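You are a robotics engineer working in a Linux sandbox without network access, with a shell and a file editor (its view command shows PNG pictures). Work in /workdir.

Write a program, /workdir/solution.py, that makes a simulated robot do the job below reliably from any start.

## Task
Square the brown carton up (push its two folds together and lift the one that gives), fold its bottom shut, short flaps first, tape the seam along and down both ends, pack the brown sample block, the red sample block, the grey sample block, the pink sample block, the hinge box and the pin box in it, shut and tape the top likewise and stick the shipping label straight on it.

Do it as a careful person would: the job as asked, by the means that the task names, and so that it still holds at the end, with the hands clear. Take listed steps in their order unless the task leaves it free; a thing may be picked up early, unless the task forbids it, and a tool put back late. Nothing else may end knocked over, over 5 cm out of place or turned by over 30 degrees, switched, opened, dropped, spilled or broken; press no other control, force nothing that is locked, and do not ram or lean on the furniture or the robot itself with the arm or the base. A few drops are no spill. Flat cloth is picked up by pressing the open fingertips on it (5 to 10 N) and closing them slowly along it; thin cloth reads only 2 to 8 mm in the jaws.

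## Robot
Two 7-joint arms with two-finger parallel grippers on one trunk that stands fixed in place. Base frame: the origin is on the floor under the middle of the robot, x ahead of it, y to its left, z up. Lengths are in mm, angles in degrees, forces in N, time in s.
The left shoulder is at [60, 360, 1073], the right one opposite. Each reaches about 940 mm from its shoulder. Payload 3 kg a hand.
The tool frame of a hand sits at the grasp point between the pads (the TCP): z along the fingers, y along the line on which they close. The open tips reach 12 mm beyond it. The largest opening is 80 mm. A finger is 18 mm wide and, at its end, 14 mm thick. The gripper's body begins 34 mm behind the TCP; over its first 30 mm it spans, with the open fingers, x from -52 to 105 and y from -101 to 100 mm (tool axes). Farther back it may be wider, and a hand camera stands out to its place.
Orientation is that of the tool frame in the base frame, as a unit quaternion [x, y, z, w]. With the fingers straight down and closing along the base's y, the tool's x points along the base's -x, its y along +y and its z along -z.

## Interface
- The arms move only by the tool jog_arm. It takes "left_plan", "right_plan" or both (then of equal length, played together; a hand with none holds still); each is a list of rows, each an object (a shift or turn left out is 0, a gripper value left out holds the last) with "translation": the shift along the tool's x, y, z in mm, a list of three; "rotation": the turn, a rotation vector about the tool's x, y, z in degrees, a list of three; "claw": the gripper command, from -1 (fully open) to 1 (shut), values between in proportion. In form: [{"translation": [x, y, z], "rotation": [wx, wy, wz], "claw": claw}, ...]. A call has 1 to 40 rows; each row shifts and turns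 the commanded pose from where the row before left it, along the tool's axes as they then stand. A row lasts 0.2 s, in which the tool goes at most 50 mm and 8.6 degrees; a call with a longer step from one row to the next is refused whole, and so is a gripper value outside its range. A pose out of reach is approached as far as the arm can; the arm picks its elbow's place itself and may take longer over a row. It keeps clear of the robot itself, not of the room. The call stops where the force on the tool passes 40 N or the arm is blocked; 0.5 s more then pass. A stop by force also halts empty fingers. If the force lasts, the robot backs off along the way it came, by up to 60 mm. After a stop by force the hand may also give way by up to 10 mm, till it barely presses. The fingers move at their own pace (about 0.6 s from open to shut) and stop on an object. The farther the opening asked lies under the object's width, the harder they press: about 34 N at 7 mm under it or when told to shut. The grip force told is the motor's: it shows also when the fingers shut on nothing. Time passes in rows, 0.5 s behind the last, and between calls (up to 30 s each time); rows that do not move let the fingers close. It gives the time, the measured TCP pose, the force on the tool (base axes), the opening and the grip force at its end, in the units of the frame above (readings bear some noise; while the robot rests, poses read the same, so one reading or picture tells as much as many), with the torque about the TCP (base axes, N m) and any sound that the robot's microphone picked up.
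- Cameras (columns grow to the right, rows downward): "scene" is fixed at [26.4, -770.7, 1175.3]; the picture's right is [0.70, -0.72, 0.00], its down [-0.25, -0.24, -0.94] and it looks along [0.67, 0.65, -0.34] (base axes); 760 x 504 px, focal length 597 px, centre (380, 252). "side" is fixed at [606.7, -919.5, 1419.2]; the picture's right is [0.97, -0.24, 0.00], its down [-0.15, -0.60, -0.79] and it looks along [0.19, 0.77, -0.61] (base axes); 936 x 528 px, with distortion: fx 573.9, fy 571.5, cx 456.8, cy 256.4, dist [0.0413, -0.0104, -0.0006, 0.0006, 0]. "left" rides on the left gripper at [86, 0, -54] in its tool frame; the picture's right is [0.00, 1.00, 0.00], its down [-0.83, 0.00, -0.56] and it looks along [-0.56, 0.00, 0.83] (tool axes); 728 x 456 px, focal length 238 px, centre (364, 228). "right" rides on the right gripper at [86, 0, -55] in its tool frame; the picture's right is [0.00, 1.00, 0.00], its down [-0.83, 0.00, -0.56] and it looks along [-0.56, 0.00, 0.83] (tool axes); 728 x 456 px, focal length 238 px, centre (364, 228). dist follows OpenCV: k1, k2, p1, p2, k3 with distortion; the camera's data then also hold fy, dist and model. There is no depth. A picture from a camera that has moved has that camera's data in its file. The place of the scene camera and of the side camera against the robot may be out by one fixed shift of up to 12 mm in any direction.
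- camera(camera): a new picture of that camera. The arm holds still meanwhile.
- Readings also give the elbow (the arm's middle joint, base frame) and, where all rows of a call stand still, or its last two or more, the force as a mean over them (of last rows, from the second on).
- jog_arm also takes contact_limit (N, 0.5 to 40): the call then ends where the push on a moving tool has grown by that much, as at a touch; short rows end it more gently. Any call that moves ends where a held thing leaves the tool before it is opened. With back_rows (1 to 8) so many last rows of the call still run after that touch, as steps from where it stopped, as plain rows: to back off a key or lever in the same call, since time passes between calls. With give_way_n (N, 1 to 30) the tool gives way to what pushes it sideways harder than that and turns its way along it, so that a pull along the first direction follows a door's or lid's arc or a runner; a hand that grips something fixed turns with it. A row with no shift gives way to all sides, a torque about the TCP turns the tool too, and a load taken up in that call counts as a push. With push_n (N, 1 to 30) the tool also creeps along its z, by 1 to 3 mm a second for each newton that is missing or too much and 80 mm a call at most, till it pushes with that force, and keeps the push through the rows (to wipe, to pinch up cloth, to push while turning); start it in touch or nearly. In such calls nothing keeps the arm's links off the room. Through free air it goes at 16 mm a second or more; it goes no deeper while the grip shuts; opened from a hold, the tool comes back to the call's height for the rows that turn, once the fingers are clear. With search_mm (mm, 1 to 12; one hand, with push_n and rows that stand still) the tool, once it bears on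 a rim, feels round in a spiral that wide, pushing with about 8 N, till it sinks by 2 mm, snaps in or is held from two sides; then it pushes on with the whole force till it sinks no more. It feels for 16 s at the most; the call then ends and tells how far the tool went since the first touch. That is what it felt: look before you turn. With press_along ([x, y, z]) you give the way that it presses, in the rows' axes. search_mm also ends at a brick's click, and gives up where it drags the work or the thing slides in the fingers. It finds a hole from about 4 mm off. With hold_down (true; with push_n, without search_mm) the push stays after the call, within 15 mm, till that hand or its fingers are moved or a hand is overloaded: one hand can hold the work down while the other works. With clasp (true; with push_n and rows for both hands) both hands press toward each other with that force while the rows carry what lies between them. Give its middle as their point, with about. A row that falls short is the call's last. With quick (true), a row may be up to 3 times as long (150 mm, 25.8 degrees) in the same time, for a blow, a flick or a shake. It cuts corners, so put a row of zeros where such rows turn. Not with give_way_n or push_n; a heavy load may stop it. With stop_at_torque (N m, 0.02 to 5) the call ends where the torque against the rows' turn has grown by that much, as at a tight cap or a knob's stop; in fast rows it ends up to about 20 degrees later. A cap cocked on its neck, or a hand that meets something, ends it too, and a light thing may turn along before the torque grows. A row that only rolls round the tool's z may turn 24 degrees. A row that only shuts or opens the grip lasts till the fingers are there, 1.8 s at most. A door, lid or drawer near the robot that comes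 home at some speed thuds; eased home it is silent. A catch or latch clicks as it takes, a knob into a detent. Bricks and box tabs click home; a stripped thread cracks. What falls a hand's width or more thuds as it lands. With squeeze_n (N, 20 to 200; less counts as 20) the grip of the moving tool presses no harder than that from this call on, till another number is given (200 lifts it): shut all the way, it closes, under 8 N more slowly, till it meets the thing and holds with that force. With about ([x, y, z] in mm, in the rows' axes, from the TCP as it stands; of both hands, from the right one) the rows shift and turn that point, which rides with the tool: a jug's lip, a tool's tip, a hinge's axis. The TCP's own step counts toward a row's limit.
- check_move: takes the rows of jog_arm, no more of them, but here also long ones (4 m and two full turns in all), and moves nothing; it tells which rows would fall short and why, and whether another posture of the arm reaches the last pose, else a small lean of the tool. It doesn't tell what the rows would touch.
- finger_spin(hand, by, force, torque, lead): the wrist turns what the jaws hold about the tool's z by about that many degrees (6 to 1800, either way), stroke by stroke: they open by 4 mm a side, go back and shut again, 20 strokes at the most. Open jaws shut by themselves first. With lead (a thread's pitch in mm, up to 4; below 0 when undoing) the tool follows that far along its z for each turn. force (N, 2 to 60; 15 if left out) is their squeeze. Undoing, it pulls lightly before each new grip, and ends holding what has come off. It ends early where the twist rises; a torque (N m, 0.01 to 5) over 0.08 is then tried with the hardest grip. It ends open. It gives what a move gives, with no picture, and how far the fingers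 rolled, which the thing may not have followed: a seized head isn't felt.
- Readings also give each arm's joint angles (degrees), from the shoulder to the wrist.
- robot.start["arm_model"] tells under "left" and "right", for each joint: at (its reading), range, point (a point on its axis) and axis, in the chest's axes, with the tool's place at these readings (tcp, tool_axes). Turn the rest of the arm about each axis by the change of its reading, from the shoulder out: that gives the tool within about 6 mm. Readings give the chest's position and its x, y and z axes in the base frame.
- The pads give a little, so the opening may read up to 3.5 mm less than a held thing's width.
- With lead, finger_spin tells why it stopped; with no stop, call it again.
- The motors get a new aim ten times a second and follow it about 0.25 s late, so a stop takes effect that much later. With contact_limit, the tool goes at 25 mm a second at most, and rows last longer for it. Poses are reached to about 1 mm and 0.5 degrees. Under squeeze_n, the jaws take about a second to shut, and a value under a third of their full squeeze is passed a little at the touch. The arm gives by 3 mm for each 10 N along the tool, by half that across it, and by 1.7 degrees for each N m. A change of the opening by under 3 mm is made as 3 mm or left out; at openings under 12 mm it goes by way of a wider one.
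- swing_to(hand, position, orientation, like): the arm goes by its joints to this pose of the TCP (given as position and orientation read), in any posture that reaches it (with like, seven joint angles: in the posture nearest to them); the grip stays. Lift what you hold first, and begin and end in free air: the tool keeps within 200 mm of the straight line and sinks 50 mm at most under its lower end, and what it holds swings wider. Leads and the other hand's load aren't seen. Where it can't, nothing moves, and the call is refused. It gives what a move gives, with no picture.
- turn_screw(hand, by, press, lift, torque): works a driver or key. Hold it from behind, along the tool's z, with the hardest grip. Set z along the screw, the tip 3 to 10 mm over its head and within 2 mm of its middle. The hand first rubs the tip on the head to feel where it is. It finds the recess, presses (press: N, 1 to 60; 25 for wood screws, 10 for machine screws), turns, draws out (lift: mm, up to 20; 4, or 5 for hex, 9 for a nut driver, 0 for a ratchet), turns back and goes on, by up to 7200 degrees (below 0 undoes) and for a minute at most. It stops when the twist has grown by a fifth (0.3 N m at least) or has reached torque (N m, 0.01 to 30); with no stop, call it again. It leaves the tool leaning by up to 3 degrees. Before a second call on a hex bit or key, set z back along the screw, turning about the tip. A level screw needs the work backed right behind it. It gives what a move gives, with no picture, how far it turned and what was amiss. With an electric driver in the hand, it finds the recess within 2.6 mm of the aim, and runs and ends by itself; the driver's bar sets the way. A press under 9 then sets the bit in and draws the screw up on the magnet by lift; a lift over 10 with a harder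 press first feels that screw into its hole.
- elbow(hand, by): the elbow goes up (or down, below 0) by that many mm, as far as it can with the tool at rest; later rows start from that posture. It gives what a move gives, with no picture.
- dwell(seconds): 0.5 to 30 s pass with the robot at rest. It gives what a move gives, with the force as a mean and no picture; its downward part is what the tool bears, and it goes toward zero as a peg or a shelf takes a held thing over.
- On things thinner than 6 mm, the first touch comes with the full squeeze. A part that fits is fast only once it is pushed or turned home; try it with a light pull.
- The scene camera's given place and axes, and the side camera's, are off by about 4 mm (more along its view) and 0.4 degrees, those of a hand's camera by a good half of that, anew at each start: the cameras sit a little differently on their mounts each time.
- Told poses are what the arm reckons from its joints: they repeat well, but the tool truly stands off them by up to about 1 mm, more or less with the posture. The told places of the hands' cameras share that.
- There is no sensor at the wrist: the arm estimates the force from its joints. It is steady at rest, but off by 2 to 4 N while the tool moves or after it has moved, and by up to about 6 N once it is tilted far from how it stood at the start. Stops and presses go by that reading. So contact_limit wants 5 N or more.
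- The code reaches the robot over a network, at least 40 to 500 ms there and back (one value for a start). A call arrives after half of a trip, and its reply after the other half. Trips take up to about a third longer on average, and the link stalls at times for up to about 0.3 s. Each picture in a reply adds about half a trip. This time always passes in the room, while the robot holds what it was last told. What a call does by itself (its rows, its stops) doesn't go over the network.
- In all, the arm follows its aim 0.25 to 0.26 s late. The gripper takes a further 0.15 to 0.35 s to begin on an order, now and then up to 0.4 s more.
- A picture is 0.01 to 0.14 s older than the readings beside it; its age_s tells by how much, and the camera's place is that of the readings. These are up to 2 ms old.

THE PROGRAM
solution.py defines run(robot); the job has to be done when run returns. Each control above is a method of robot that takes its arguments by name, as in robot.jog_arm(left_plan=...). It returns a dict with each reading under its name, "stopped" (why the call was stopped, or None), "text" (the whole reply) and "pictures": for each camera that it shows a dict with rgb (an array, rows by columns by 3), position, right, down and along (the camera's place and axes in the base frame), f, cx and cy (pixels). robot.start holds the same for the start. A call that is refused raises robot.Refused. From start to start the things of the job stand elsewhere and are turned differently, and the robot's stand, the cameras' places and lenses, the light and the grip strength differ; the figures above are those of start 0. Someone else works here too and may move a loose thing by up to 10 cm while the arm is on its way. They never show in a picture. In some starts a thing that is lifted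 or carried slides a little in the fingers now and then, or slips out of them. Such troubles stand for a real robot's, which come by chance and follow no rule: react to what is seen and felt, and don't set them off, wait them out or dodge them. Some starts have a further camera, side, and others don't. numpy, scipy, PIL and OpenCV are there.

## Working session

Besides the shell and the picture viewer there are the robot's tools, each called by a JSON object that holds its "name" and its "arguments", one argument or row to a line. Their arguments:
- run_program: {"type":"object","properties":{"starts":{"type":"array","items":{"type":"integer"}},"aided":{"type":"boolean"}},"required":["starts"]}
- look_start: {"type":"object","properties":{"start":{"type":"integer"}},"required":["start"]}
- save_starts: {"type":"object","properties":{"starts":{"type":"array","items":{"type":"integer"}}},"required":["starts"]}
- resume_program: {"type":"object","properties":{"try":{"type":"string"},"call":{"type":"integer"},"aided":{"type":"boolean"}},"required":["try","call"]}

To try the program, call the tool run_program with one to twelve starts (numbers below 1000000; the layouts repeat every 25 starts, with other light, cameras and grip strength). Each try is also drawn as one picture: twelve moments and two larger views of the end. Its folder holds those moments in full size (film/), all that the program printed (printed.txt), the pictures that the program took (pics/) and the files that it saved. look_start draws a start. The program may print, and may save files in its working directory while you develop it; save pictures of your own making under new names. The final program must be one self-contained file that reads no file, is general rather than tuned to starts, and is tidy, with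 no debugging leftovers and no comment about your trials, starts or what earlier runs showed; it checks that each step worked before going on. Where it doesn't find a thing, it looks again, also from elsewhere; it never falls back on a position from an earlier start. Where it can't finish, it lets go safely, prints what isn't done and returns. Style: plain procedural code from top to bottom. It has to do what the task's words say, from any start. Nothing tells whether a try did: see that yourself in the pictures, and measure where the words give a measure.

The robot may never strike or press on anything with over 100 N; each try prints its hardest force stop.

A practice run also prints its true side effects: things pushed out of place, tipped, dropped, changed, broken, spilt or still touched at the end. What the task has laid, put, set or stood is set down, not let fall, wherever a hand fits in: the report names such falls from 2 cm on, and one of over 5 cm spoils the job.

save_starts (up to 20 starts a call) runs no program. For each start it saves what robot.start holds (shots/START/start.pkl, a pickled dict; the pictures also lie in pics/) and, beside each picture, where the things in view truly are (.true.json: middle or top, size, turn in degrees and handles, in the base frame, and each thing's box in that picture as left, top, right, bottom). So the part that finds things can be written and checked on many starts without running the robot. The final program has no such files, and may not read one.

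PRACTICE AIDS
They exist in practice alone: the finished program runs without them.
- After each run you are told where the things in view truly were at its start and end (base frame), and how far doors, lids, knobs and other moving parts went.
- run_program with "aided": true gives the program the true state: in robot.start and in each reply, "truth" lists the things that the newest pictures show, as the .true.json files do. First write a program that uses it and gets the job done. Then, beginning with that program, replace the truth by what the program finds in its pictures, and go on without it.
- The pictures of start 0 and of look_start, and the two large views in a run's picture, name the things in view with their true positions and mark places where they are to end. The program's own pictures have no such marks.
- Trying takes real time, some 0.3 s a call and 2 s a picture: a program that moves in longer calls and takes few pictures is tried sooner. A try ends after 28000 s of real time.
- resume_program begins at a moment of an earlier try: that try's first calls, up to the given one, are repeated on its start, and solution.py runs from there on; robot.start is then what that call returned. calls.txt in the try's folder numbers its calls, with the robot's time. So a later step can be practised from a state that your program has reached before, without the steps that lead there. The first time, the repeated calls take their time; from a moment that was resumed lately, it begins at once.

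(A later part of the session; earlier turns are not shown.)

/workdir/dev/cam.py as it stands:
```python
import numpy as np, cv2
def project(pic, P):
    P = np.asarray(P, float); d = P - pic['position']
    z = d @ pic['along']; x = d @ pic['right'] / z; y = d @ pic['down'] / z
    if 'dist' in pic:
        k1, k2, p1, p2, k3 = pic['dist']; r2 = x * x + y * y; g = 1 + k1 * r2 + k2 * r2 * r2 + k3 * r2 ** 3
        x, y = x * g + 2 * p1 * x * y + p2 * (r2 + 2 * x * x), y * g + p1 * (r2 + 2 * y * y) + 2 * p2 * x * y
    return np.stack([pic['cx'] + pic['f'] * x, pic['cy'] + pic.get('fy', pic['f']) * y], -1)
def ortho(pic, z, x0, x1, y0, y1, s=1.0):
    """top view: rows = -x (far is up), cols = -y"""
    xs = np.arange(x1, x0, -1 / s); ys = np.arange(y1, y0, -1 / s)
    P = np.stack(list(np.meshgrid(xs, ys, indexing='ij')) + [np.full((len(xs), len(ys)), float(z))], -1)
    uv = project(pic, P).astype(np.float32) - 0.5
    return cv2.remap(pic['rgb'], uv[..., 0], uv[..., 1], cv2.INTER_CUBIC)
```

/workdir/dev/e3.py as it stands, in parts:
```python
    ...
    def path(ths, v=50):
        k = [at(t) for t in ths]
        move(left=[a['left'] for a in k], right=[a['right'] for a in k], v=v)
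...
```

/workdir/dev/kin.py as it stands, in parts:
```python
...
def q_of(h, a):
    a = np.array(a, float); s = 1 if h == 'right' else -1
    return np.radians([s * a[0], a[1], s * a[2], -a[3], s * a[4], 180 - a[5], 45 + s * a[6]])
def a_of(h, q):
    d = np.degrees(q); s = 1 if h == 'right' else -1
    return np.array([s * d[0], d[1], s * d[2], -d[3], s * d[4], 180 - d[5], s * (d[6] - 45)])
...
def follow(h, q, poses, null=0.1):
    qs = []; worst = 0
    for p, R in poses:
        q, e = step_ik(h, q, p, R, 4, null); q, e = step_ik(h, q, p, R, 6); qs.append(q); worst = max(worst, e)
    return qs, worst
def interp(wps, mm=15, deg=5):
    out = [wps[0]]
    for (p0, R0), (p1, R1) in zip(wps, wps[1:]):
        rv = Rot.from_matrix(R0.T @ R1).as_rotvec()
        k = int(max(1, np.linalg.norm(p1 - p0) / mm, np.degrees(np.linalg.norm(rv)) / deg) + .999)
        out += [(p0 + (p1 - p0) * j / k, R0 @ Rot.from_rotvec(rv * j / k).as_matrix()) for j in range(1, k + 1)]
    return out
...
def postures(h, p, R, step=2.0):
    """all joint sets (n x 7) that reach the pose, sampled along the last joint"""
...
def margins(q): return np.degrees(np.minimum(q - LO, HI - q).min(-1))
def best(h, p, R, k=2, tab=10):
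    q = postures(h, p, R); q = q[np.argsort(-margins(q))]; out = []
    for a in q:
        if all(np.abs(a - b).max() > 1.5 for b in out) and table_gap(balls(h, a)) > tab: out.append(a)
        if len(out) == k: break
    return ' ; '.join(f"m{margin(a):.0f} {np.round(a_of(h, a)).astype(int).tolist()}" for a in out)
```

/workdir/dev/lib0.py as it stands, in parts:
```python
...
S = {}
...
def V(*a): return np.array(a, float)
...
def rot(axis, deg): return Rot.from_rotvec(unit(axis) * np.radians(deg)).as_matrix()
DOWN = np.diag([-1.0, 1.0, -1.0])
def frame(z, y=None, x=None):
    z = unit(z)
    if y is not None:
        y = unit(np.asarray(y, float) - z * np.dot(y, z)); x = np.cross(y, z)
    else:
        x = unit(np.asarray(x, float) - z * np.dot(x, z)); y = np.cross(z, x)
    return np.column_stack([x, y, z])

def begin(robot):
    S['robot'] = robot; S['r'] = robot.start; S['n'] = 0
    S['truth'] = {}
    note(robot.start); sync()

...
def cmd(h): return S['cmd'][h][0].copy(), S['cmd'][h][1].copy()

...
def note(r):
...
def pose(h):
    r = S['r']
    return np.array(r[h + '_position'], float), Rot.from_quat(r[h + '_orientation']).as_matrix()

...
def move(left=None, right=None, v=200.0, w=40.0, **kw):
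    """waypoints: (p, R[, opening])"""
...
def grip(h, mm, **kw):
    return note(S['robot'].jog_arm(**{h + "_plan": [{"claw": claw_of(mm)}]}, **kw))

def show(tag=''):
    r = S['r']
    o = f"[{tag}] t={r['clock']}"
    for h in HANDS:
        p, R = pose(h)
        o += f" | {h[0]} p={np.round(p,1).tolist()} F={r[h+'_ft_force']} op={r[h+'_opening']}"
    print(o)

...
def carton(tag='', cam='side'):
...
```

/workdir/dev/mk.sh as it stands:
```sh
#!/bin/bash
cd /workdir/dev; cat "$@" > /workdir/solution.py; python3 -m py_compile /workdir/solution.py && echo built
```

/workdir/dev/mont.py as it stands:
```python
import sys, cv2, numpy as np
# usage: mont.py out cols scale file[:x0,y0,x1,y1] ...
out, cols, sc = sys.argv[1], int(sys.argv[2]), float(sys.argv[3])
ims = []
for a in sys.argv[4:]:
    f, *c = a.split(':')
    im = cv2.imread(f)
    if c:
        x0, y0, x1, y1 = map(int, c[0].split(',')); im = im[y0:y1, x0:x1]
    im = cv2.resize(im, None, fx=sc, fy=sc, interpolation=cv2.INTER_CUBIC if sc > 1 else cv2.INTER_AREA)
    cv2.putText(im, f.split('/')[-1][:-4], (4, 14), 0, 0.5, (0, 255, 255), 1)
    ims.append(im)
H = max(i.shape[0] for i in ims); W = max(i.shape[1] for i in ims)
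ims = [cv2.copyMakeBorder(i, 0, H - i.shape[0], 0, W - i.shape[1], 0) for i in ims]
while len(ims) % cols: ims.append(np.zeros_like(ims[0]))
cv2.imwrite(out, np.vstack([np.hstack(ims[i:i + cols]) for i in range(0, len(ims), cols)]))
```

{"name": "run_program", "arguments": {
  "starts": [2],
  "aided": true
}}

```text
start 2: the program ran to its end; ended at 34 s after 27 calls; force stops 0; side effects: sp carton left bottom is still touched; sp gun is still touched; picture: runs/017_start2/film.png
truly, at the start (base frame, mm): brown carton middle [735.0, -205.0, 742.0], turned -90.0 degrees; sample block middle [592.0, 147.0, 751.0], turned 164.0 degrees; brown carton inside top [690.0, -205.0, 828.0], turned -90.0 degrees; sample block middle [670.0, -5.0, 751.0], turned -103.0 degrees; sample block middle [708.0, 196.0, 751.0], turned 53.0 degrees; sample block middle [654.0, 75.0, 751.0], turned 2.0 degrees; hinge box middle [773.0, 30.0, 756.0], turned -86.0 degrees; pin box middle [847.0, 160.0, 756.0], turned 83.0 degrees; shipping label middle [865.0, 25.0, 815.0], turned -90.0 degrees; brown carton back bottom flap middle [641.0, -375.0, 752.0], turned to 0.0 degrees (shut 90.0, open 0.0); brown carton right bottom flap middle [645.0, -410.0, 745.0], turned to -0.0 degrees (shut 90.0, open 0.0); brown carton back wall middle [735.0, -375.0, 752.0], turned to 178.0 degrees (shut 90.0, open 0.0); brown carton front bottom flap middle [641.0, -205.0, 742.0], turned to 0.0 degrees (shut 90.0, open 0.0); brown carton left bottom flap middle [645.0, -170.0, 749.0], turned to 0.0 degrees (shut 90.0, open 0.0); brown carton right wall middle [735.0, -410.0, 745.0], turned to 2.0 degrees (shut 90.0, open 0.0); brown carton left wall middle [735.0, -170.0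, 749.0], turned to 2.0 degrees (shut 90.0, open 0.0)
truly, at the end (base frame, mm): brown carton middle [736.0, -206.0, 742.0], turned -90.0 degrees; sample block middle [592.0, 147.0, 751.0], turned 164.0 degrees; brown carton inside top [692.0, -206.0, 828.0], turned -90.0 degrees; sample block middle [670.0, -5.0, 751.0], turned -103.0 degrees; sample block middle [708.0, 196.0, 751.0], turned 53.0 degrees; sample block middle [654.0, 75.0, 751.0], turned 2.0 degrees; hinge box middle [773.0, 30.0, 756.0], turned -86.0 degrees; pin box middle [847.0, 160.0, 756.0], turned 83.0 degrees; shipping label middle [865.0, 25.0, 815.0], turned -90.0 degrees; brown carton left bottom flap middle [646.0, -171.0, 748.0], turned to 0.3 degrees (shut 90.0, open 0.0); brown carton front bottom flap middle [642.0, -206.0, 742.0], turned to -0.0 degrees (shut 90.0, open 0.0); red tape gun middle [703.0, -401.0, 963.0], turned -107.0 degrees; brown carton left wall middle [736.0, -171.0, 749.0], turned to 2.0 degrees (shut 90.0, open 0.0); brown carton left top flap middle [826.0, -171.0, 749.0], turned to 0.0 degrees (shut 90.0, open 0.0); brown carton front top flap middle [830.0, -207.0, 742.0], turned to 0.0 degrees (shut 90.0, open 0.0); brown carton back bottom flap middle [642.0, -376.0, 752.0], turned to 0.0 degrees (shut 90.0, open 0.0)
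truly, parts that move: brown carton back bottom flap turns from 90 (shut) to 0 (open) degrees: 0 at the start, 0 to 0 on the way, 0 at the end; brown carton right bottom flap turns from 90 (shut) to 0 (open) degrees: -0 at the start, -0 to -0 on the way, -0 at the end; brown carton back wall turns from 90 (shut) to 0 (open) degrees: 178 at the start, 178 to 178 on the way, 178 at the end; brown carton front bottom flap turns from 90 (shut) to 0 (open) degrees: 0 at the start, 0 to 0 on the way, -0 at the end; brown carton left bottom flap turns from 90 (shut) to 0 (open) degrees: 0 at the start, 0 to 0.4 on the way, 0.3 at the end; brown carton right wall turns from 90 (shut) to 0 (open) degrees: 2 at the start, 2 to 2 on the way, 2 at the end; brown carton left wall turns from 90 (shut) to 0 (open) degrees: 2 at the start, 2 to 2 on the way, 2 at the end; brown carton left top flap turns from 90 (shut) to 0 (open) degrees: 0 at the start, 0 to 0 on the way, 0 at the end
grip [-0.9  0.3 -0.1] [-0.2, -0.8, 1.7] [0.0, -0.43, -0.14] 21.9 
lift [-1.  -0.  -0.9] [0.5, -0.6, -3.7] [0.04, 0.39, -0.09] 21.9 
[hold] t=9.6 | l p=[660.9, -141.1, 761.3] F=[-1.9, 1.9, 13.4] op=19.5 | r p=[686.6, -650.9, 867.1] F=[1.4, -0.5, -5.0] op=21.9
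over [-0.5  0.1 -0.2] [-3.5, 1.2, -7.1] [0.22, 0.15, -0.59] 21.9 
     {'name': 'red tape gun', 'centre': [833.0, -476.0, 928.0], 'yaw': -111.0, 'tilt': 90}
957 [-0.4  0.  -0.2] [-2.3, 2.0, -6.7] [0.19, 0.28, -0.6] 21.9 
952 [-0.6 -0.1  2. ] [-1.6, 1.1, -2.2] [0.27, 0.34, -0.46] 21.9 
947 [-0.1 -0.5  6.9] [-1.4, 0.5, 8.0] [0.28, 0.61, -0.43] 21.9 
944 [-0.2 -0.4  9.2] [-0.9, -0.3, 12.3] [0.28, 0.7, -0.35] 21.9 
     {'name': 'red tape gun', 'centre': [833.0, -476.0, 906.0], 'yaw': -146.0, 'tilt': 90}
10 [0.9 0.5 9.5] [-0.7, 0.4, 12.8] [0.46, 0.46, -0.69] 21.9 
30 [0.2 0.7 9.5] [-0.8, 0.6, 13.8] [0.48, 0.5, -0.81] 21.9 
60 [0.8 0.1 9.8] [-1.2, -0.7, 15.9] [0.25, 0.46, -0.6] 21.9 
100 [ 0.7 -0.2  9.8] [-0.2, 0.3, 16.5] [0.32, 0.71, -0.73] 21.9 
     {'name': 'red tape gun', 'centre': [747.0, -426.0, 907.0], 'yaw': 152.0, 'tilt': 90}
960 [-0.7 -0.1 -0.4] [-2.5, 1.0, -5.8] [0.16, 0.31, -0.74] 21.9 
980 [-1.   0.4  0.2] [-2.3, 1.9, -5.7] [0.14, 0.31, -0.85] 21.9 
1010 [-0.6 -0.3  0.3] [-3.3, 1.6, -6.5] [0.32, 0.31, -0.91] 21.9 
     {'name': 'red tape gun', 'centre': [746.0, -426.0, 963.0], 'yaw': -106.0, 'tilt': 90}
1010 [-0.6 -0.5 -0.1] [-2.2, 1.5, -7.4] [0.29, 0.14, -0.64] 21.9 
     {'name': 'red tape gun', 'centre': [703.0, -401.0, 963.0], 'yaw': -107.0, 'tilt': 90}
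taken
```

```bash
cd /workdir && ls runs/017_start2/pics/*.png | tail -9; cd runs/017_start2/pics; f=($(ls *_left.png)); s=($(ls *_scene.png)); python ../../../dev/mont.py /workdir/tmp/a.png 2 1 ${f[2]} ${f[3]} ${f[4]} ${f[5]} ${s[1]} ${s[3]}
```

```text
runs/017_start2/pics/009_left.png
runs/017_start2/pics/014_left.png
runs/017_start2/pics/020_left.png
runs/017_start2/pics/021_scene.png
runs/017_start2/pics/025_left.png
runs/017_start2/pics/026_scene.png
runs/017_start2/pics/028_left.png
runs/017_start2/pics/029_scene.png
runs/017_start2/pics/030_right.png
```

View /workdir/tmp/a.png

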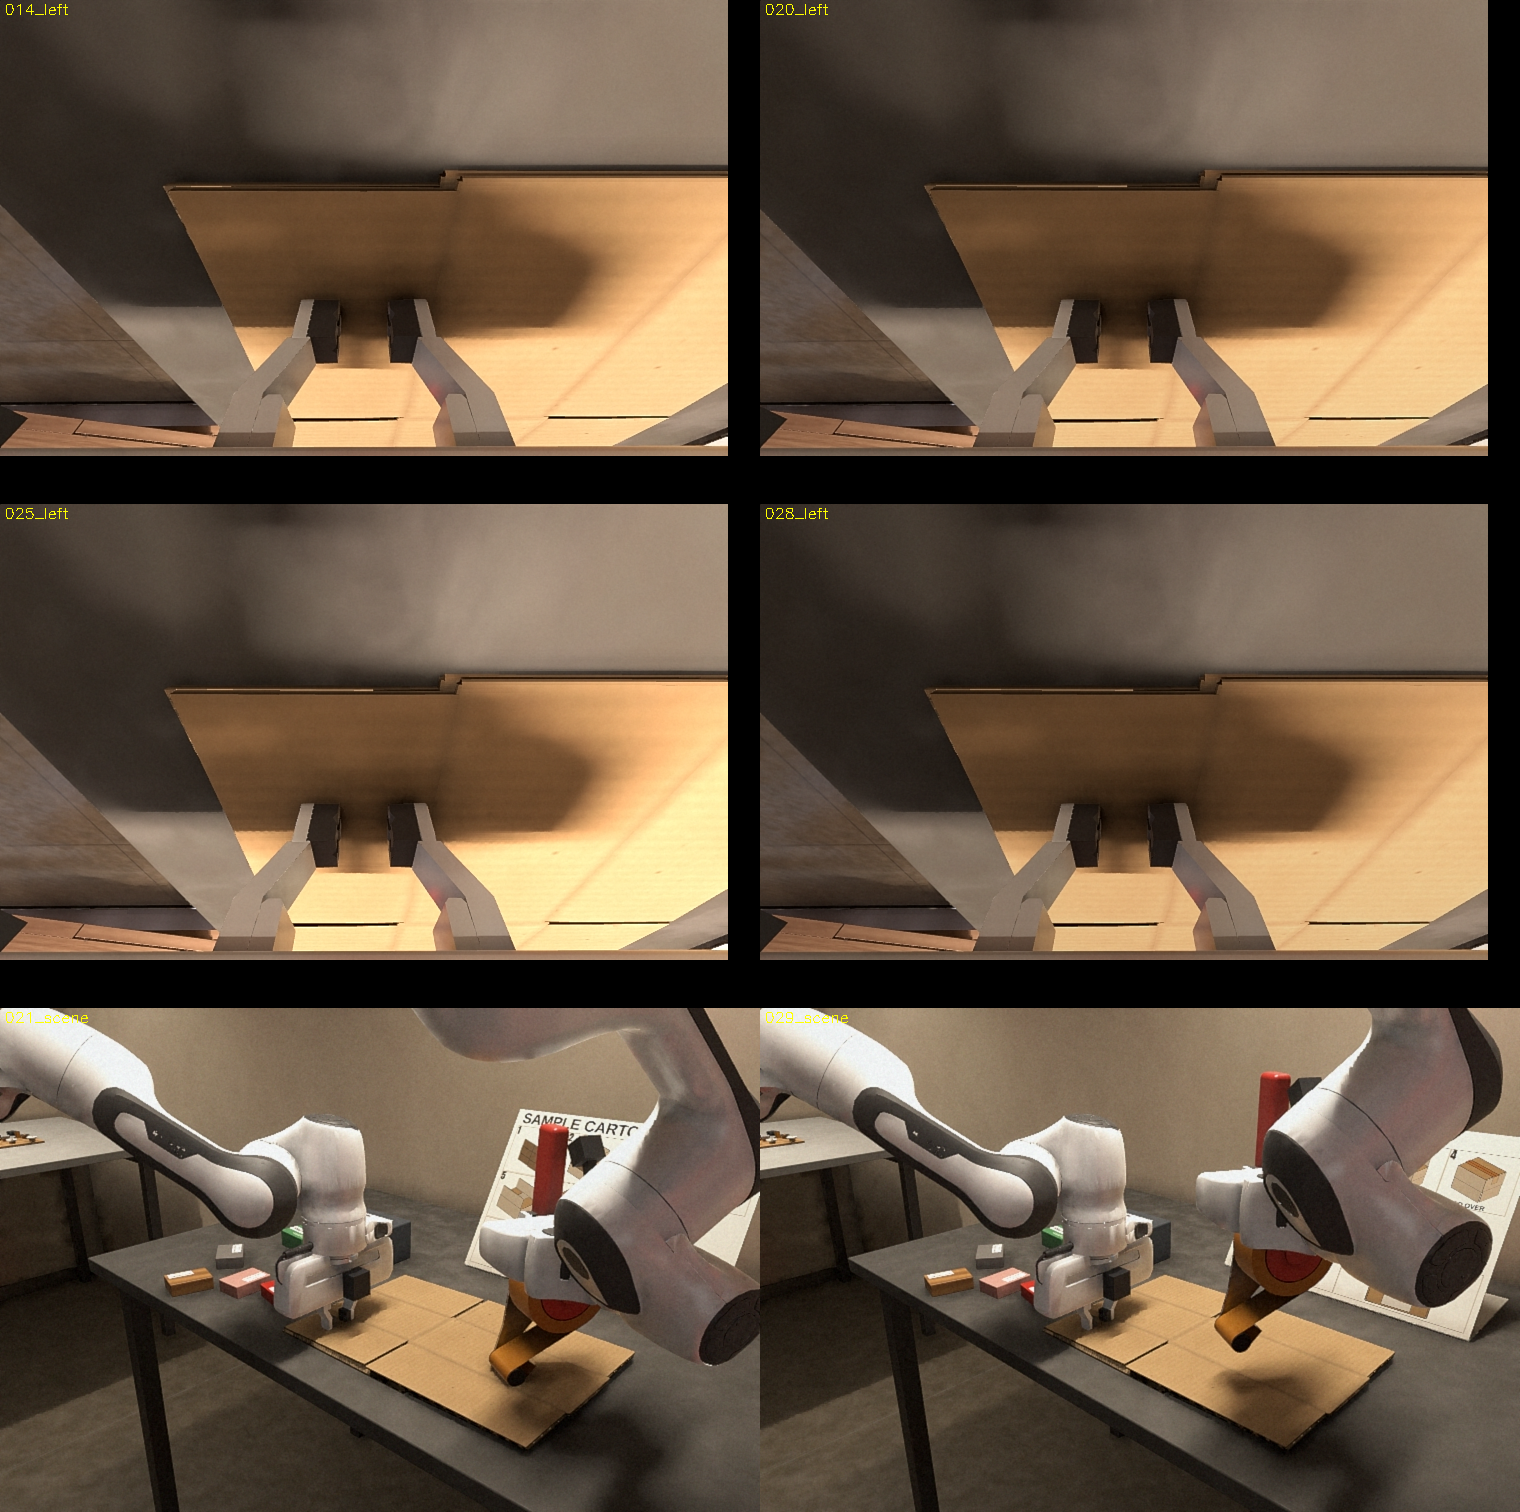

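```bash
cd /workdir
cd dev; cat > t2.py <<'E'
from lib0 import *
from kin import *
for pitch in (45,50,55,60):
  for x,y in ((530,-330),(610,-330),(660,-330),(530,-450),(610,-220)):
    R=rot(Y,pitch)@frame(X,x=Y)
    q=postures('right',V(x,y,880),R); q=q[(np.abs(q[:,4])<1.2)&(q[:,1]>-.5)&(np.abs(q[:,0])<1)]
    print(pitch,x,y,(round(margins(q).max()),np.round(a_of('right',q[margins(q).argmax()])).astype(int).tolist()) if len(q) else None)
E
python t2.py
```

```text
45 530 -330 None
45 610 -330 None
45 660 -330 (2, [11, 27, -8, 139, 1, -31, 95])
45 530 -450 None
45 610 -220 (3, [56, 30, -38, 144, 3, -30, 115])
50 530 -330 None
50 610 -330 (5, [13, 21, -9, 147, 1, -28, 95])
50 660 -330 (10, [11, 25, -8, 138, 0, -23, 95])
50 530 -450 (0, [-55, 19, 40, 160, -2, -33, 71])
50 610 -220 (10, [50, 26, -31, 144, 8, -23, 107])
55 530 -330 (7, [24, 12, -19, 160, -1, -26, 97])
55 610 -330 (14, [13, 19, -9, 146, 0, -19, 95])
55 660 -330 (18, [10, 23, -7, 137, -1, -15, 95])
55 530 -450 (9, [-57, 16, 43, 159, 1, -24, 71])
55 610 -220 (18, [46, 23, -27, 142, 12, -15, 101])
60 530 -330 (15, [8, 9, 0, 159, 12, -18, 85])
60 610 -330 (22, [4, 19, 10, 136, 68, -11, 33])
60 660 -330 (33, [29, 25, -17, 127, 68, 0, 37])
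60 530 -450 (17, [-43, 11, 25, 157, -17, -16, 89])
60 610 -220 (30, [56, 25, -30, 133, 67, -3, 53])
```

```bash
cd /workdir && cat > dev/lay.py <<'E'
import json,glob,pickle,sys,numpy as np,cv2
sys.path.insert(0,'/workdir/dev')
from cam import *
def things(s):
    o={}
    for f in glob.glob(f'/workdir/shots/{s}/pics/*.true.json'):
        t=json.load(open(f))
        for x in (t['things'] if isinstance(t,dict) else t):
            if 'centre' in x: o[(x['name'],tuple(x['centre']))]=x
    return list(o.values())
if __name__=='__main__':
    tiles=[]; k=0.24
    for s in range(25):
        im=np.full((125,305,3),255,np.uint8)
        def px(p): return (int((400-p[1])*k),int((1000-p[0])*k))
        for y in (0,-360,360): cv2.line(im,px((1000,y)),px((480,y)),(200,200,200))
        cv2.line(im,px((535,400)),px((535,-900)),(200,200,200))
        for t in things(s):
            if 'size' not in t: continue
            c=np.array(t['centre'][:2]); a=np.radians(t['yaw']); u=np.array([np.cos(a),np.sin(a)]); v=np.array([-u[1],u[0]]); L,W=t['size'][:2]
            col=(0,0,0)
            if t['name']=='brown carton': c=c+85*u; L,W=410,272; col=(0,120,200)
            if 'gun' in t['name']: col=(0,0,255)
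            if 'label' in t['name']: col=(255,0,0)
            cv2.polylines(im,[np.array([px(c+i*L/2*u+j*W/2*v) for i,j in((1,1),(1,-1),(-1,-1),(-1,1))])],True,col,1,cv2.LINE_AA)
        cv2.putText(im,str(s),(2,12),0,.45,(0,0,0)); cv2.rectangle(im,(0,0),(304,124),(0,0,0)); tiles.append(im)
    cv2.imwrite('/workdir/tmp/a.png',np.vstack([np.hstack(tiles[i:i+5]) for i in range(0,25,5)]))
E
python dev/lay.py
```

```text
(no output)
```

View /workdir/tmp/a.png

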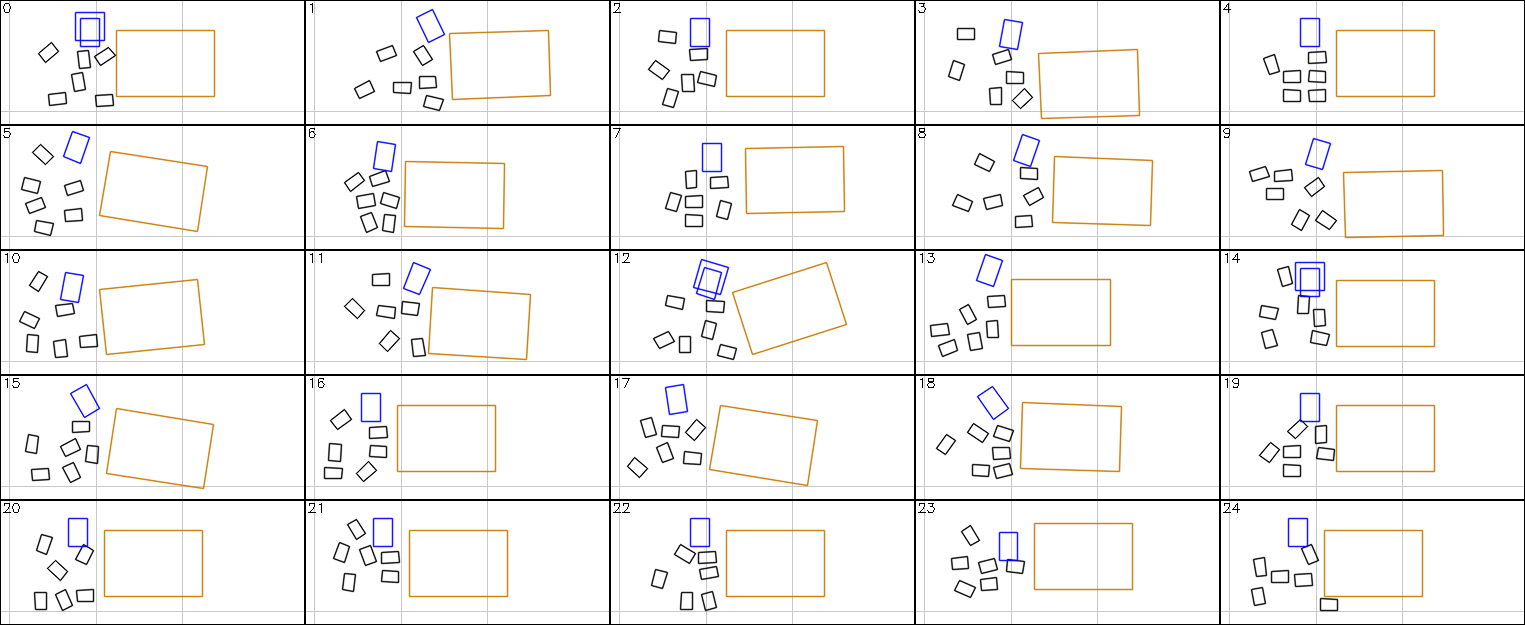

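```bash
cd /workdir && cat > dev/e5.py <<'E'

def square(x=715):
    R = frame(-Z, x=Y)
    move(left=[(V(x, -66, 900), R, 20), (V(x, -66, 757), R, 20)], right=[(V(x, -515, 900), R, 20), (V(x, -515, 757), R, 20)])
    move(left=(V(x, -76, 754), R), right=(V(x, -504, 757), R), v=30)
    def at(th, d=2.5, back=0):
        a = np.radians(th)
        tilt = np.clip((th - 25) * 0.8, 0, 20); shift = np.clip((th - 15) * 2.0, 0, 80)
        RL = rot(X, -tilt) @ R
        prof = [RL @ V(*q) + V(0, 0, 11) for q in ((-52, 0, -34), (-52, 0, -94))]
        need = max([9] + [-q[1] + 3.5 / np.sin(a) - q[2] / np.tan(a) for q in prof if a > 0.3])
        q = V(x, -504 + d + 170 * (1 - np.cos(a)) - 3 * np.sin(a) - shift - back, 757 + 170 * (np.sin(a) - 0.035))
        return dict(left=(V(x, -85 + need - d - shift, 754.5), RL), right=(q, R))
    def path(ths, v=50):
        k = [at(t) for t in ths]
        move(left=[a['left'] for a in k], right=[a['right'] for a in k], v=v)
    for th, d in ((2, 15), (8, 15), (14, 10), (20, 7), (30, 5), (45, 3)):
        move(**at(th, d), v=20)
    path(np.arange(45, 114.1, 69 / 8)); carton('up', 'right')
    path(np.arange(105, 44, -10))
    move(right=(cmd('right')[0] - 15 * Y, R), left=(cmd('left')[0] + 10 * Y, None), v=30)
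    move(right=(cmd('right')[0] + 100 * Z, R), left=(cmd('left')[0] + V(0, 30, 200), R))
    move(right=(V(500, -620, 1100), DOWN))
    return carton('set')

def run(robot):
    begin(robot)
    c = square()
    f = c['back bottom flap']; print(f)
    e = V(f['centre'][0] - 43, (c['']['centre'][1] + f['centre'][1]) / 2, f['centre'][2])
    R0 = rot(Y, 15) @ frame(X, x=Y)
    move(left=[(V(560, -100, 1000), rot(Y, 60) @ frame(X, x=Y), 40), (e + V(-50, 0, 30), R0, 40), (e + V(-25, 0, 5), R0, 40), (e + V(8, 0, 0), R0, 40)]); show('at')
    print(S['r']['left_joint angles'])
    move(left=(e + V(8, 0, 12), R0, 0), v=20); grip('left', 0); show('grip'); carton('grip')
    for p, t in ((V(625, -320, 950), 45), (V(640, -260, 1030), 70), (V(640, -200, 1060), 90)):
        move(left=(p, rot(Y, t) @ frame(X, x=Y)), v=100, w=25); show(t); carton(t)
E
sh dev/mk.sh lib0.py e5.py; cd dev; cat > t2.py <<'E'
from lib0 import *
from kin import *
F=lambda t: rot(Y,t)@frame(X,x=Y)
e=V(607,-335,877)
wps=[(V(663,216,1060),DOWN),(V(715,-66,900),frame(-Z,x=Y)),(V(715,-60,950),frame(-Z,x=Y)),(V(560,-100,1000),F(60)),(e+V(-50,0,30),F(15)),(e+V(8,0,0),F(15)),(V(625,-320,950),F(45)),(V(640,-260,1030),F(70)),(V(640,-200,1060),F(90))]
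q=q_of('left',[8.9,13.0,4.9,103.2,-1.2,63.8,14.2])
for a,b in zip(wps,wps[1:]):
    qs,er=follow('left',q,interp([a,b])); q=qs[-1]; print(round(er),round(min(map(margin,qs))),np.round(a_of('left',q)).astype(int))
E
python t2.py
```

```text
built
0 42 [ 23  57  19  57 -17  68 -50]
0 42 [ 22  54  20  56 -16  72 -51]
0 45 [ 34  19  12 110 -44  37 -13]
0 34 [ 65  65  -4  57 -88  58  29]
0 14 [ 60  85  -2  27 -84  56  16]
0 14 [ 51  73  17  31 -61  60 -13]
15 6 [ 52  73  -8  12  -7  82 -40]
28 6 [ 44  68  -2  12   2  99 -46]
```

```bash
cd /workdir/dev; cat > t2.py <<'E'
from lib0 import *
from kin import *
for cam in (Y,-Y):
 for az in (-20,0,20):
  for y in (-335,-450,-250):
   for pitch in (25,):
    F=lambda t: rot(Y,t)@rot(Z,az)@frame(X,x=cam)
    e=V(607,y,877)
    wps=[(e+V(-50,0,30),F(pitch)),(e+V(8,0,0),F(pitch)),(V(625,y,950),F(45)),(V(660,y,1030),F(70)),(V(690,y+50,1060),F(90))]
    P=interp(wps); Q=postures('right',*P[0],6); res=[]
    for q in Q[Q[:,1]>0]:
        qs,er=follow('right',q,P); res.append((er>1,-min(map(margin,qs)),qs))
    if not res: print(cam[1],az,y,'none'); continue
    er,m,qs=min(res,key=lambda r:r[:2])
    print(cam[1],az,y,er,round(-m),np.round(a_of('right',qs[0])).astype(int),np.round(a_of('right',qs[-1])).astype(int))
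E
python t2.py
```

```text
1.0 -20 -335 False 5 [105  86 -71 141 159  16  20] [ 72  53 -83  95  34  76  76]
1.0 -20 -450 True 0 [-100   55   79  154 -163   60 -160] [ -58   72  101   96  -87  112 -209]
1.0 -20 -250 False 8 [113  90 -67 137 133   9  53] [ 74  54 -81  88  34  81  84]
1.0 0 -335 none
1.0 0 -450 False 2 [ 62  16 -72 150 160  44 -65] [ 50  29 -64  99  28  70  69]
1.0 0 -250 True 0 [ -80   70   79  154 -163   65 -165] [ -41   81  106   90  -80  106 -209]
1.0 20 -335 False 16 [ 21   5 -23 151 148  46 -65] [ 21  16 -22 101  29  67  78]
1.0 20 -450 False 29 [-88  20  68 145 126  35 -71] [-48  22  45  99   5  67  83]
1.0 20 -250 False 2 [ 88  20 -73 150 162  47 -53] [ 59  28 -59  98  47  73  76]
-1.0 -20 -335 False 24 [  51    7  -41  149 -138   44   67] [ 43  21 -36  97  -8  69 -78]
-1.0 -20 -450 False 5 [ -73   12   64  150 -159   46   61] [-47  26  58  99 -43  75 -67]
-1.0 -20 -250 False 31 [  94   27  -71  143 -122   30   73] [ 52  27 -40  90  -2  74 -75]
-1.0 0 -335 none
-1.0 0 -450 True 0 [  82   63  -79  154  163   60 -200] [  59   60  -92   96   60   89 -127]
-1.0 0 -250 False 4 [ -52   13   65  149 -157   44   67] [-35  31  60  94 -29  71 -59]
-1.0 20 -335 False 3 [  91   56  -81  156  157   71 -201] [  63   57  -90   97   74   97 -122]
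-1.0 20 -450 False 8 [  71   70  -81  155  153   93 -197] [  50   68  -98   93   82  110 -133]
-1.0 20 -250 True 0 [ 102   54  -79  153  164   57 -200] [  69   48  -82   96   67   87 -112]
```

```bash
cd /workdir && cat >> dev/lib0.py <<'E'

def swing(h, p, R, like=None):
    kw = dict(like=[float(a) for a in like]) if like is not None else {}
    r = note(S['robot'].swing_to(hand=h, position=[float(a) for a in p], orientation=Rot.from_matrix(R).as_quat().tolist(), **kw))
    if r['stopped']: print('  SWING STOPPED', r['stopped'][:95])
    S['cmd'][h] = pose(h)
    return r

def joints(h): return [round(a) for a in S['r'][h + '_joint angles']]
def sh(tag, h='right'):
    print(tag, h[0], np.round(pose(h)[0] - cmd(h)[0], 1), S['r'][h + '_ft_force'], S['r'][h + '_ft_torque'], S['r'][h + '_opening'], joints(h), S['r'].get('sound') or '')
E
python - <<'E'
s=open('/workdir/dev/e5.py').read()
s=s[:s.index("    R0 = rot(Y, 15)")]+"""    F = lambda t, az=20: rot(Y, t) @ rot(Z, az) @ frame(X, x=Y)
    grip('right', 36)
    move(right=(V(520, -380, 1000), frame(-Z, x=Y)))
    swing('right', e + V(-50, -18, 40), F(25), [21, 5, -23, 151, 148, 46, -65]); sh('swung')
    move(right=[(e + V(-25, -10, 6), F(22)), (e + V(6, 0, 0), F(22))], v=60); sh('at'); carton('at')
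    move(right=(e + V(6, 0, 14), F(22), 0), v=20); grip('right', 0); sh('grip'); carton('grip')
    for p, t, az in ((V(625, -335, 960), 45, 20), (V(660, -320, 1030), 70, 10), (V(690, -290, 1060), 90, 0)):
        move(right=(p, F(t, az)), v=100, w=25); sh(t); carton(t)
    for z in (1040, 1025, 1015, 1008):
        move(right=(V(690, -290, z), None), v=50); sh(z); carton(z)
"""
open('/workdir/dev/e5.py','w').write(s)
E
sh dev/mk.sh lib0.py e5.py
```

```text
built
```

{"name": "run_program", "arguments": {
  "starts": [2],
  "aided": true
}}

```text
start 2: the program crashed; ended at 33 s after 15 calls; force stops 0; side effects: none; picture: runs/018_start2/film.png
truly, at the start (base frame, mm): brown carton middle [735.0, -205.0, 742.0], turned -90.0 degrees; sample block middle [592.0, 147.0, 751.0], turned 164.0 degrees; brown carton inside top [690.0, -205.0, 828.0], turned -90.0 degrees; sample block middle [670.0, -5.0, 751.0], turned -103.0 degrees; sample block middle [708.0, 196.0, 751.0], turned 53.0 degrees; sample block middle [654.0, 75.0, 751.0], turned 2.0 degrees; hinge box middle [773.0, 30.0, 756.0], turned -86.0 degrees; pin box middle [847.0, 160.0, 756.0], turned 83.0 degrees; shipping label middle [865.0, 25.0, 815.0], turned -90.0 degrees; brown carton back bottom flap middle [641.0, -375.0, 752.0], turned to 0.0 degrees (shut 90.0, open 0.0); brown carton right bottom flap middle [645.0, -410.0, 745.0], turned to -0.0 degrees (shut 90.0, open 0.0); brown carton back wall middle [735.0, -375.0, 752.0], turned to 178.0 degrees (shut 90.0, open 0.0); brown carton front bottom flap middle [641.0, -205.0, 742.0], turned to 0.0 degrees (shut 90.0, open 0.0); brown carton left bottom flap middle [645.0, -170.0, 749.0], turned to 0.0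 degrees (shut 90.0, open 0.0); brown carton right wall middle [735.0, -410.0, 745.0], turned to 2.0 degrees (shut 90.0, open 0.0); brown carton left wall middle [735.0, -170.0, 749.0], turned to 2.0 degrees (shut 90.0, open 0.0)
truly, at the end (base frame, mm): brown carton middle [736.0, -288.0, 742.0], turned -90.0 degrees; sample block middle [592.0, 147.0, 751.0], turned 164.0 degrees; sample block middle [670.0, -5.0, 751.0], turned -103.0 degrees; sample block middle [708.0, 196.0, 751.0], turned 53.0 degrees; sample block middle [654.0, 75.0, 751.0], turned 2.0 degrees; hinge box middle [773.0, 30.0, 756.0], turned -86.0 degrees; pin box middle [847.0, 160.0, 756.0], turned 83.0 degrees; shipping label middle [865.0, 25.0, 815.0], turned -90.0 degrees; brown carton left wall middle [736.0, -226.0, 806.0], turned to 45.7 degrees (shut 90.0, open 0.0); brown carton left bottom flap middle [646.0, -226.0, 806.0], turned to 0.0 degrees (shut 90.0, open 0.0); brown carton left top flap middle [826.0, -226.0, 806.0], turned to -0.0 degrees (shut 90.0, open 0.0); label feeder middle [891.0, 25.0, 777.0], turned -90.0 degrees; brown carton front bottom flap middle [642.0, -288.0, 742.0], turned to 0.0 degrees (shut 90.0, open 0.0); brown carton front top flap middle [830.0, -288.0, 743.0], turned to 1.1 degrees (shut 90.0, open 0.0); brown carton back wall middle [737.0, -406.0, 867.0], turned to 134.3 degrees (shut 90.0, open 0.0); brown carton back bottom flap middle [643.0, -407.0, 867.0], turned to 0.0 degrees (shut 90.0, open 0.0)
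truly, parts that move: brown carton back bottom flap turns from 90 (shut) to 0 (open) degrees: 0 at the start, 0 to 0 on the way, 0 at the end; brown carton right bottom flap turns from 90 (shut) to 0 (open) degrees: -0 at the start, -0 to 0.3 on the way, 0.3 at the end; brown carton back wall turns from 90 (shut) to 0 (open) degrees: 178 at the start, 63.5 to 178 on the way, 134.3 at the end; brown carton front bottom flap turns from 90 (shut) to 0 (open) degrees: 0 at the start, 0 to 0 on the way, 0 at the end; brown carton left bottom flap turns from 90 (shut) to 0 (open) degrees: 0 at the start, 0 to 0 on the way, 0 at the end; brown carton right wall turns from 90 (shut) to 0 (open) degrees: 2 at the start, 2 to 116.5 on the way, 45.7 at the end; brown carton left wall turns from 90 (shut) to 0 (open) degrees: 2 at the start, 2 to 116.5 on the way, 45.7 at the end; brown carton left top flap turns from 90 (shut) to 0 (open) degrees: 0 at the start, 0 to 0 on the way, -0 at the end
<up> c=[738.0, -281.0, 746.0] yaw=-90.0 tilt=2 bw=64 lbf=0 ltf=-0 lw=116 rbf=0 rtf=0 rw=116
<set> c=[736.0, -288.0, 742.0] yaw=-90.0 tilt=0 bw=134 fbf=0 ftf=1 lbf=0 ltf=-0 lw=46
Traceback (most recent call last):
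  File "solution.py", line 166, in run
    f = c['back bottom flap']; print(f)
        ~^^^^^^^^^^^^^^^^^^^^
KeyError: 'back bottom flap'
```

```bash
cd /workdir && tail -3 runs/018_start2/calls.txt && python - <<'E'
s=open('/workdir/dev/e5.py').read()
s=s.replace("    c = square()\n    f = c['back bottom flap']; print(f)\n    e = V(f['centre'][0] - 43, (c['']['centre'][1] + f['centre'][1]) / 2, f['centre'][2])\n","    e = V(600, -347, 867)\n")
s=s.replace("carton('at')","carton('at', 'scene')").replace("carton('grip')","carton('grip', 'scene')").replace("carton(t)","carton(t, 'scene')").replace("carton(z)","carton(z, 'scene')")
open('/workdir/dev/e5.py','w').write(s)
E
sh dev/mk.sh lib0.py e5.py; tail -20 solution.py
```

```text
13 29.5 s jog_arm
14 32.7 s jog_arm
15 32.8 s camera
built
    path(np.arange(45, 114.1, 69 / 8)); carton('up', 'right')
    path(np.arange(105, 44, -10))
    move(right=(cmd('right')[0] - 15 * Y, R), left=(cmd('left')[0] + 10 * Y, None), v=30)
    move(right=(cmd('right')[0] + 100 * Z, R), left=(cmd('left')[0] + V(0, 30, 200), R))
    move(right=(V(500, -620, 1100), DOWN))
    return carton('set')

def run(robot):
    begin(robot)
    e = V(600, -347, 867)
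    F = lambda t, az=20: rot(Y, t) @ rot(Z, az) @ frame(X, x=Y)
    grip('right', 36)
    move(right=(V(520, -380, 1000), frame(-Z, x=Y)))
    swing('right', e + V(-50, -18, 40), F(25), [21, 5, -23, 151, 148, 46, -65]); sh('swung')
    move(right=[(e + V(-25, -10, 6), F(22)), (e + V(6, 0, 0), F(22))], v=60); sh('at'); carton('at', 'scene')
    move(right=(e + V(6, 0, 14), F(22), 0), v=20); grip('right', 0); sh('grip'); carton('grip', 'scene')
    for p, t, az in ((V(625, -335, 960), 45, 20), (V(660, -320, 1030), 70, 10), (V(690, -290, 1060), 90, 0)):
        move(right=(p, F(t, az)), v=100, w=25); sh(t); carton(t, 'scene')
    for z in (1040, 1025, 1015, 1008):
        move(right=(V(690, -290, z), None), v=50); sh(z); carton(z, 'scene')
```

{"name": "resume_program", "arguments": {
  "try": "018_start2",
  "call": 15,
  "aided": true
}}

```text
start 2: the program ran to its end; ended at 57 s after 22 calls; force stops 0; side effects: sp carton back bottom is still touched; picture: runs/019_start2/film.png
truly, at the start (base frame, mm): brown carton middle [735.0, -205.0, 742.0], turned -90.0 degrees; sample block middle [592.0, 147.0, 751.0], turned 164.0 degrees; brown carton inside top [690.0, -205.0, 828.0], turned -90.0 degrees; sample block middle [670.0, -5.0, 751.0], turned -103.0 degrees; sample block middle [708.0, 196.0, 751.0], turned 53.0 degrees; sample block middle [654.0, 75.0, 751.0], turned 2.0 degrees; hinge box middle [773.0, 30.0, 756.0], turned -86.0 degrees; pin box middle [847.0, 160.0, 756.0], turned 83.0 degrees; shipping label middle [865.0, 25.0, 815.0], turned -90.0 degrees; brown carton back bottom flap middle [641.0, -375.0, 752.0], turned to 0.0 degrees (shut 90.0, open 0.0); brown carton right bottom flap middle [645.0, -410.0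, 745.0], turned to -0.0 degrees (shut 90.0, open 0.0); brown carton back wall middle [735.0, -375.0, 752.0], turned to 178.0 degrees (shut 90.0, open 0.0); brown carton front bottom flap middle [641.0, -205.0, 742.0], turned to 0.0 degrees (shut 90.0, open 0.0); brown carton left bottom flap middle [645.0, -170.0, 749.0], turned to 0.0 degrees (shut 90.0, open 0.0); brown carton right wall middle [735.0, -410.0, 745.0], turned to 2.0 degrees (shut 90.0, open 0.0); brown carton left wall middle [735.0, -170.0, 749.0], turned to 2.0 degrees (shut 90.0, open 0.0)
truly, at the end (base frame, mm): brown carton middle [709.0, -189.0, 869.0], turned -91.0 degrees; sample block middle [592.0, 147.0, 751.0], turned 164.0 degrees; brown carton inside top [770.0, -185.0, 945.0], turned -91.0 degrees; sample block middle [670.0, -5.0, 751.0], turned -103.0 degrees; sample block middle [708.0, 196.0, 751.0], turned 53.0 degrees; sample block middle [654.0, 75.0, 751.0], turned 2.0 degrees; hinge box middle [773.0, 30.0, 756.0], turned -86.0 degrees; pin box middle [847.0, 160.0, 756.0], turned 83.0 degrees; shipping label middle [865.0, 25.0, 815.0], turned -90.0 degrees; brown carton left bottom flap middle [679.0, -148.0, 952.0], turned to 0.0 degrees (shut 90.0, open 0.0); brown carton back bottom flap middle [692.0, -352.0, 973.0], turned to -20.7 degrees (shut 90.0, open 0.0); brown carton front bottom flap middle [669.0, -183.0, 954.0], turned to -1.5 degrees (shut 90.0, open 0.0); brown carton left wall middle [716.0, -154.0, 870.0], turned to 2.0 degrees (shut 90.0, open 0.0); brown carton right bottom flap middle [672.0, -388.0, 965.0], turned to 0.3 degrees (shut 90.0, open 0.0); brown carton back wall middle [715.0, -358.0, 884.0], turned to 178.0 degrees (shut 90.0, open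 0.0); brown carton right wall middle [709.0, -394.0, 883.0], turned to 2.0 degrees (shut 90.0, open 0.0)
truly, parts that move: brown carton back bottom flap turns from 90 (shut) to 0 (open) degrees: 0 at the start, -20.7 to 0 on the way, -20.7 at the end; brown carton right bottom flap turns from 90 (shut) to 0 (open) degrees: -0 at the start, -0 to 0.3 on the way, 0.3 at the end; brown carton back wall turns from 90 (shut) to 0 (open) degrees: 178 at the start, 63.5 to 178 on the way, 178 at the end; brown carton front bottom flap turns from 90 (shut) to 0 (open) degrees: 0 at the start, -1.6 to 0 on the way, -1.5 at the end; brown carton left bottom flap turns from 90 (shut) to 0 (open) degrees: 0 at the start, 0 to 0 on the way, 0 at the end; brown carton right wall turns from 90 (shut) to 0 (open) degrees: 2 at the start, 2 to 116.5 on the way, 2 at the end; brown carton left wall turns from 90 (shut) to 0 (open) degrees: 2 at the start, 2 to 116.5 on the way, 2 at the end; brown carton left top flap turns from 90 (shut) to 0 (open) degrees: 0 at the start, -2.5 to 0 on the way, -2.5 at the end
swung r [0. 0. 0.] [-2.7, 0.0, 0.2] [-0.08, 0.15, -0.29] 36.3 [15, 4, -22, 152, 142, 47, -64] 
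at r [-0.2  0.2 -0.3] [-2.6, 0.5, -0.3] [-0.1, -0.09, -0.35] 36.3 [16, 18, -19, 142, 149, 54, -65] 
<at> c=[736.0, -288.0, 742.0] yaw=-90.0 tilt=0 bbf=0 bw=134 fbf=0 lbf=0 lw=46 rbf=0 rw=46
grip r [-0.1  0.1  0.3] [-1.3, 0.9, -1.2] [-0.02, -0.33, -0.59] 3.0 [16, 16, -19, 143, 148, 52, -65] 
<grip> c=[718.0, -253.0, 767.0] yaw=-91.0 tilt=12 bbf=-9 bw=156 fbf=0 lbf=0 lw=24 rbf=0 rw=24
45 r [ 0.4 -0.2  0.4] [-2.7, -1.0, 1.0] [0.14, -0.21, -0.38] 3.0 [18, 6, -14, 134, 110, 19, -16] 
<45> c=[688.0, -236.0, 821.0] yaw=-90.0 tilt=37 bbf=-7 bw=160 fbf=0 lbf=0 ltf=-1 lw=20 rbf=0 rw=20
70 r [0.1 0.  0. ] [-1.2, -0.6, 0.0] [0.44, -0.3, -0.33] 3.0 [23, 4, -20, 127, 21, 30, 75] 
<70> c=[692.0, -237.0, 877.0] yaw=-94.0 tilt=63 bbf=-7 bw=171 fbf=0 lbf=0 lw=9 rbf=0 rw=9
90 r [ 0.5 -0.6  0. ] [1.2, -3.6, 1.7] [0.31, -0.34, 0.0] 3.3 [25, 16, -21, 100, 6, 64, 92] 
<90> c=[707.0, -229.0, 897.0] yaw=-91.0 tilt=70 bbf=-16 bw=178 fbf=-2 lbf=0 ltf=-2 lw=2 rbf=0 rw=2
1040 r [ 0.4 -0.3  3.6] [-0.8, -3.3, 6.7] [0.72, -0.39, -0.06] 3.3 [25, 17, -20, 102, 7, 62, 92] 
<1040> c=[710.0, -217.0, 887.0] yaw=-91.0 tilt=67 bbf=-20 bw=178 fbf=-2 lbf=0 lw=2 rbf=0 rw=2
1025 r [0.4 0.4 2.3] [0.3, -1.3, 5.4] [0.52, -0.35, -0.17] 3.3 [24, 18, -20, 103, 8, 60, 92] 
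<1025> c=[712.0, -203.0, 878.0] yaw=-91.0 tilt=65 bbf=-20 bw=178 fbf=-2 lbf=0 lw=2 rbf=0 rw=2
1015 r [0.5 0.2 1.2] [0.9, -1.7, 3.7] [0.7, -0.29, -0.27] 3.3 [24, 18, -20, 104, 8, 59, 92] 
<1015> c=[711.0, -195.0, 872.0] yaw=-91.0 tilt=65 bbf=-21 bw=178 fbf=-2 lbf=0 lw=2 rbf=0 rw=2
1008 r [0.5 0.9 1.4] [1.6, -1.9, 3.7] [0.7, -0.17, -0.19] 3.3 [24, 19, -20, 104, 8, 58, 91] 
<1008> c=[709.0, -189.0, 869.0] yaw=-91.0 tilt=66 bbf=-21 bw=178 fbf=-2 lbf=0 lw=2 rbf=0 rw=2
```

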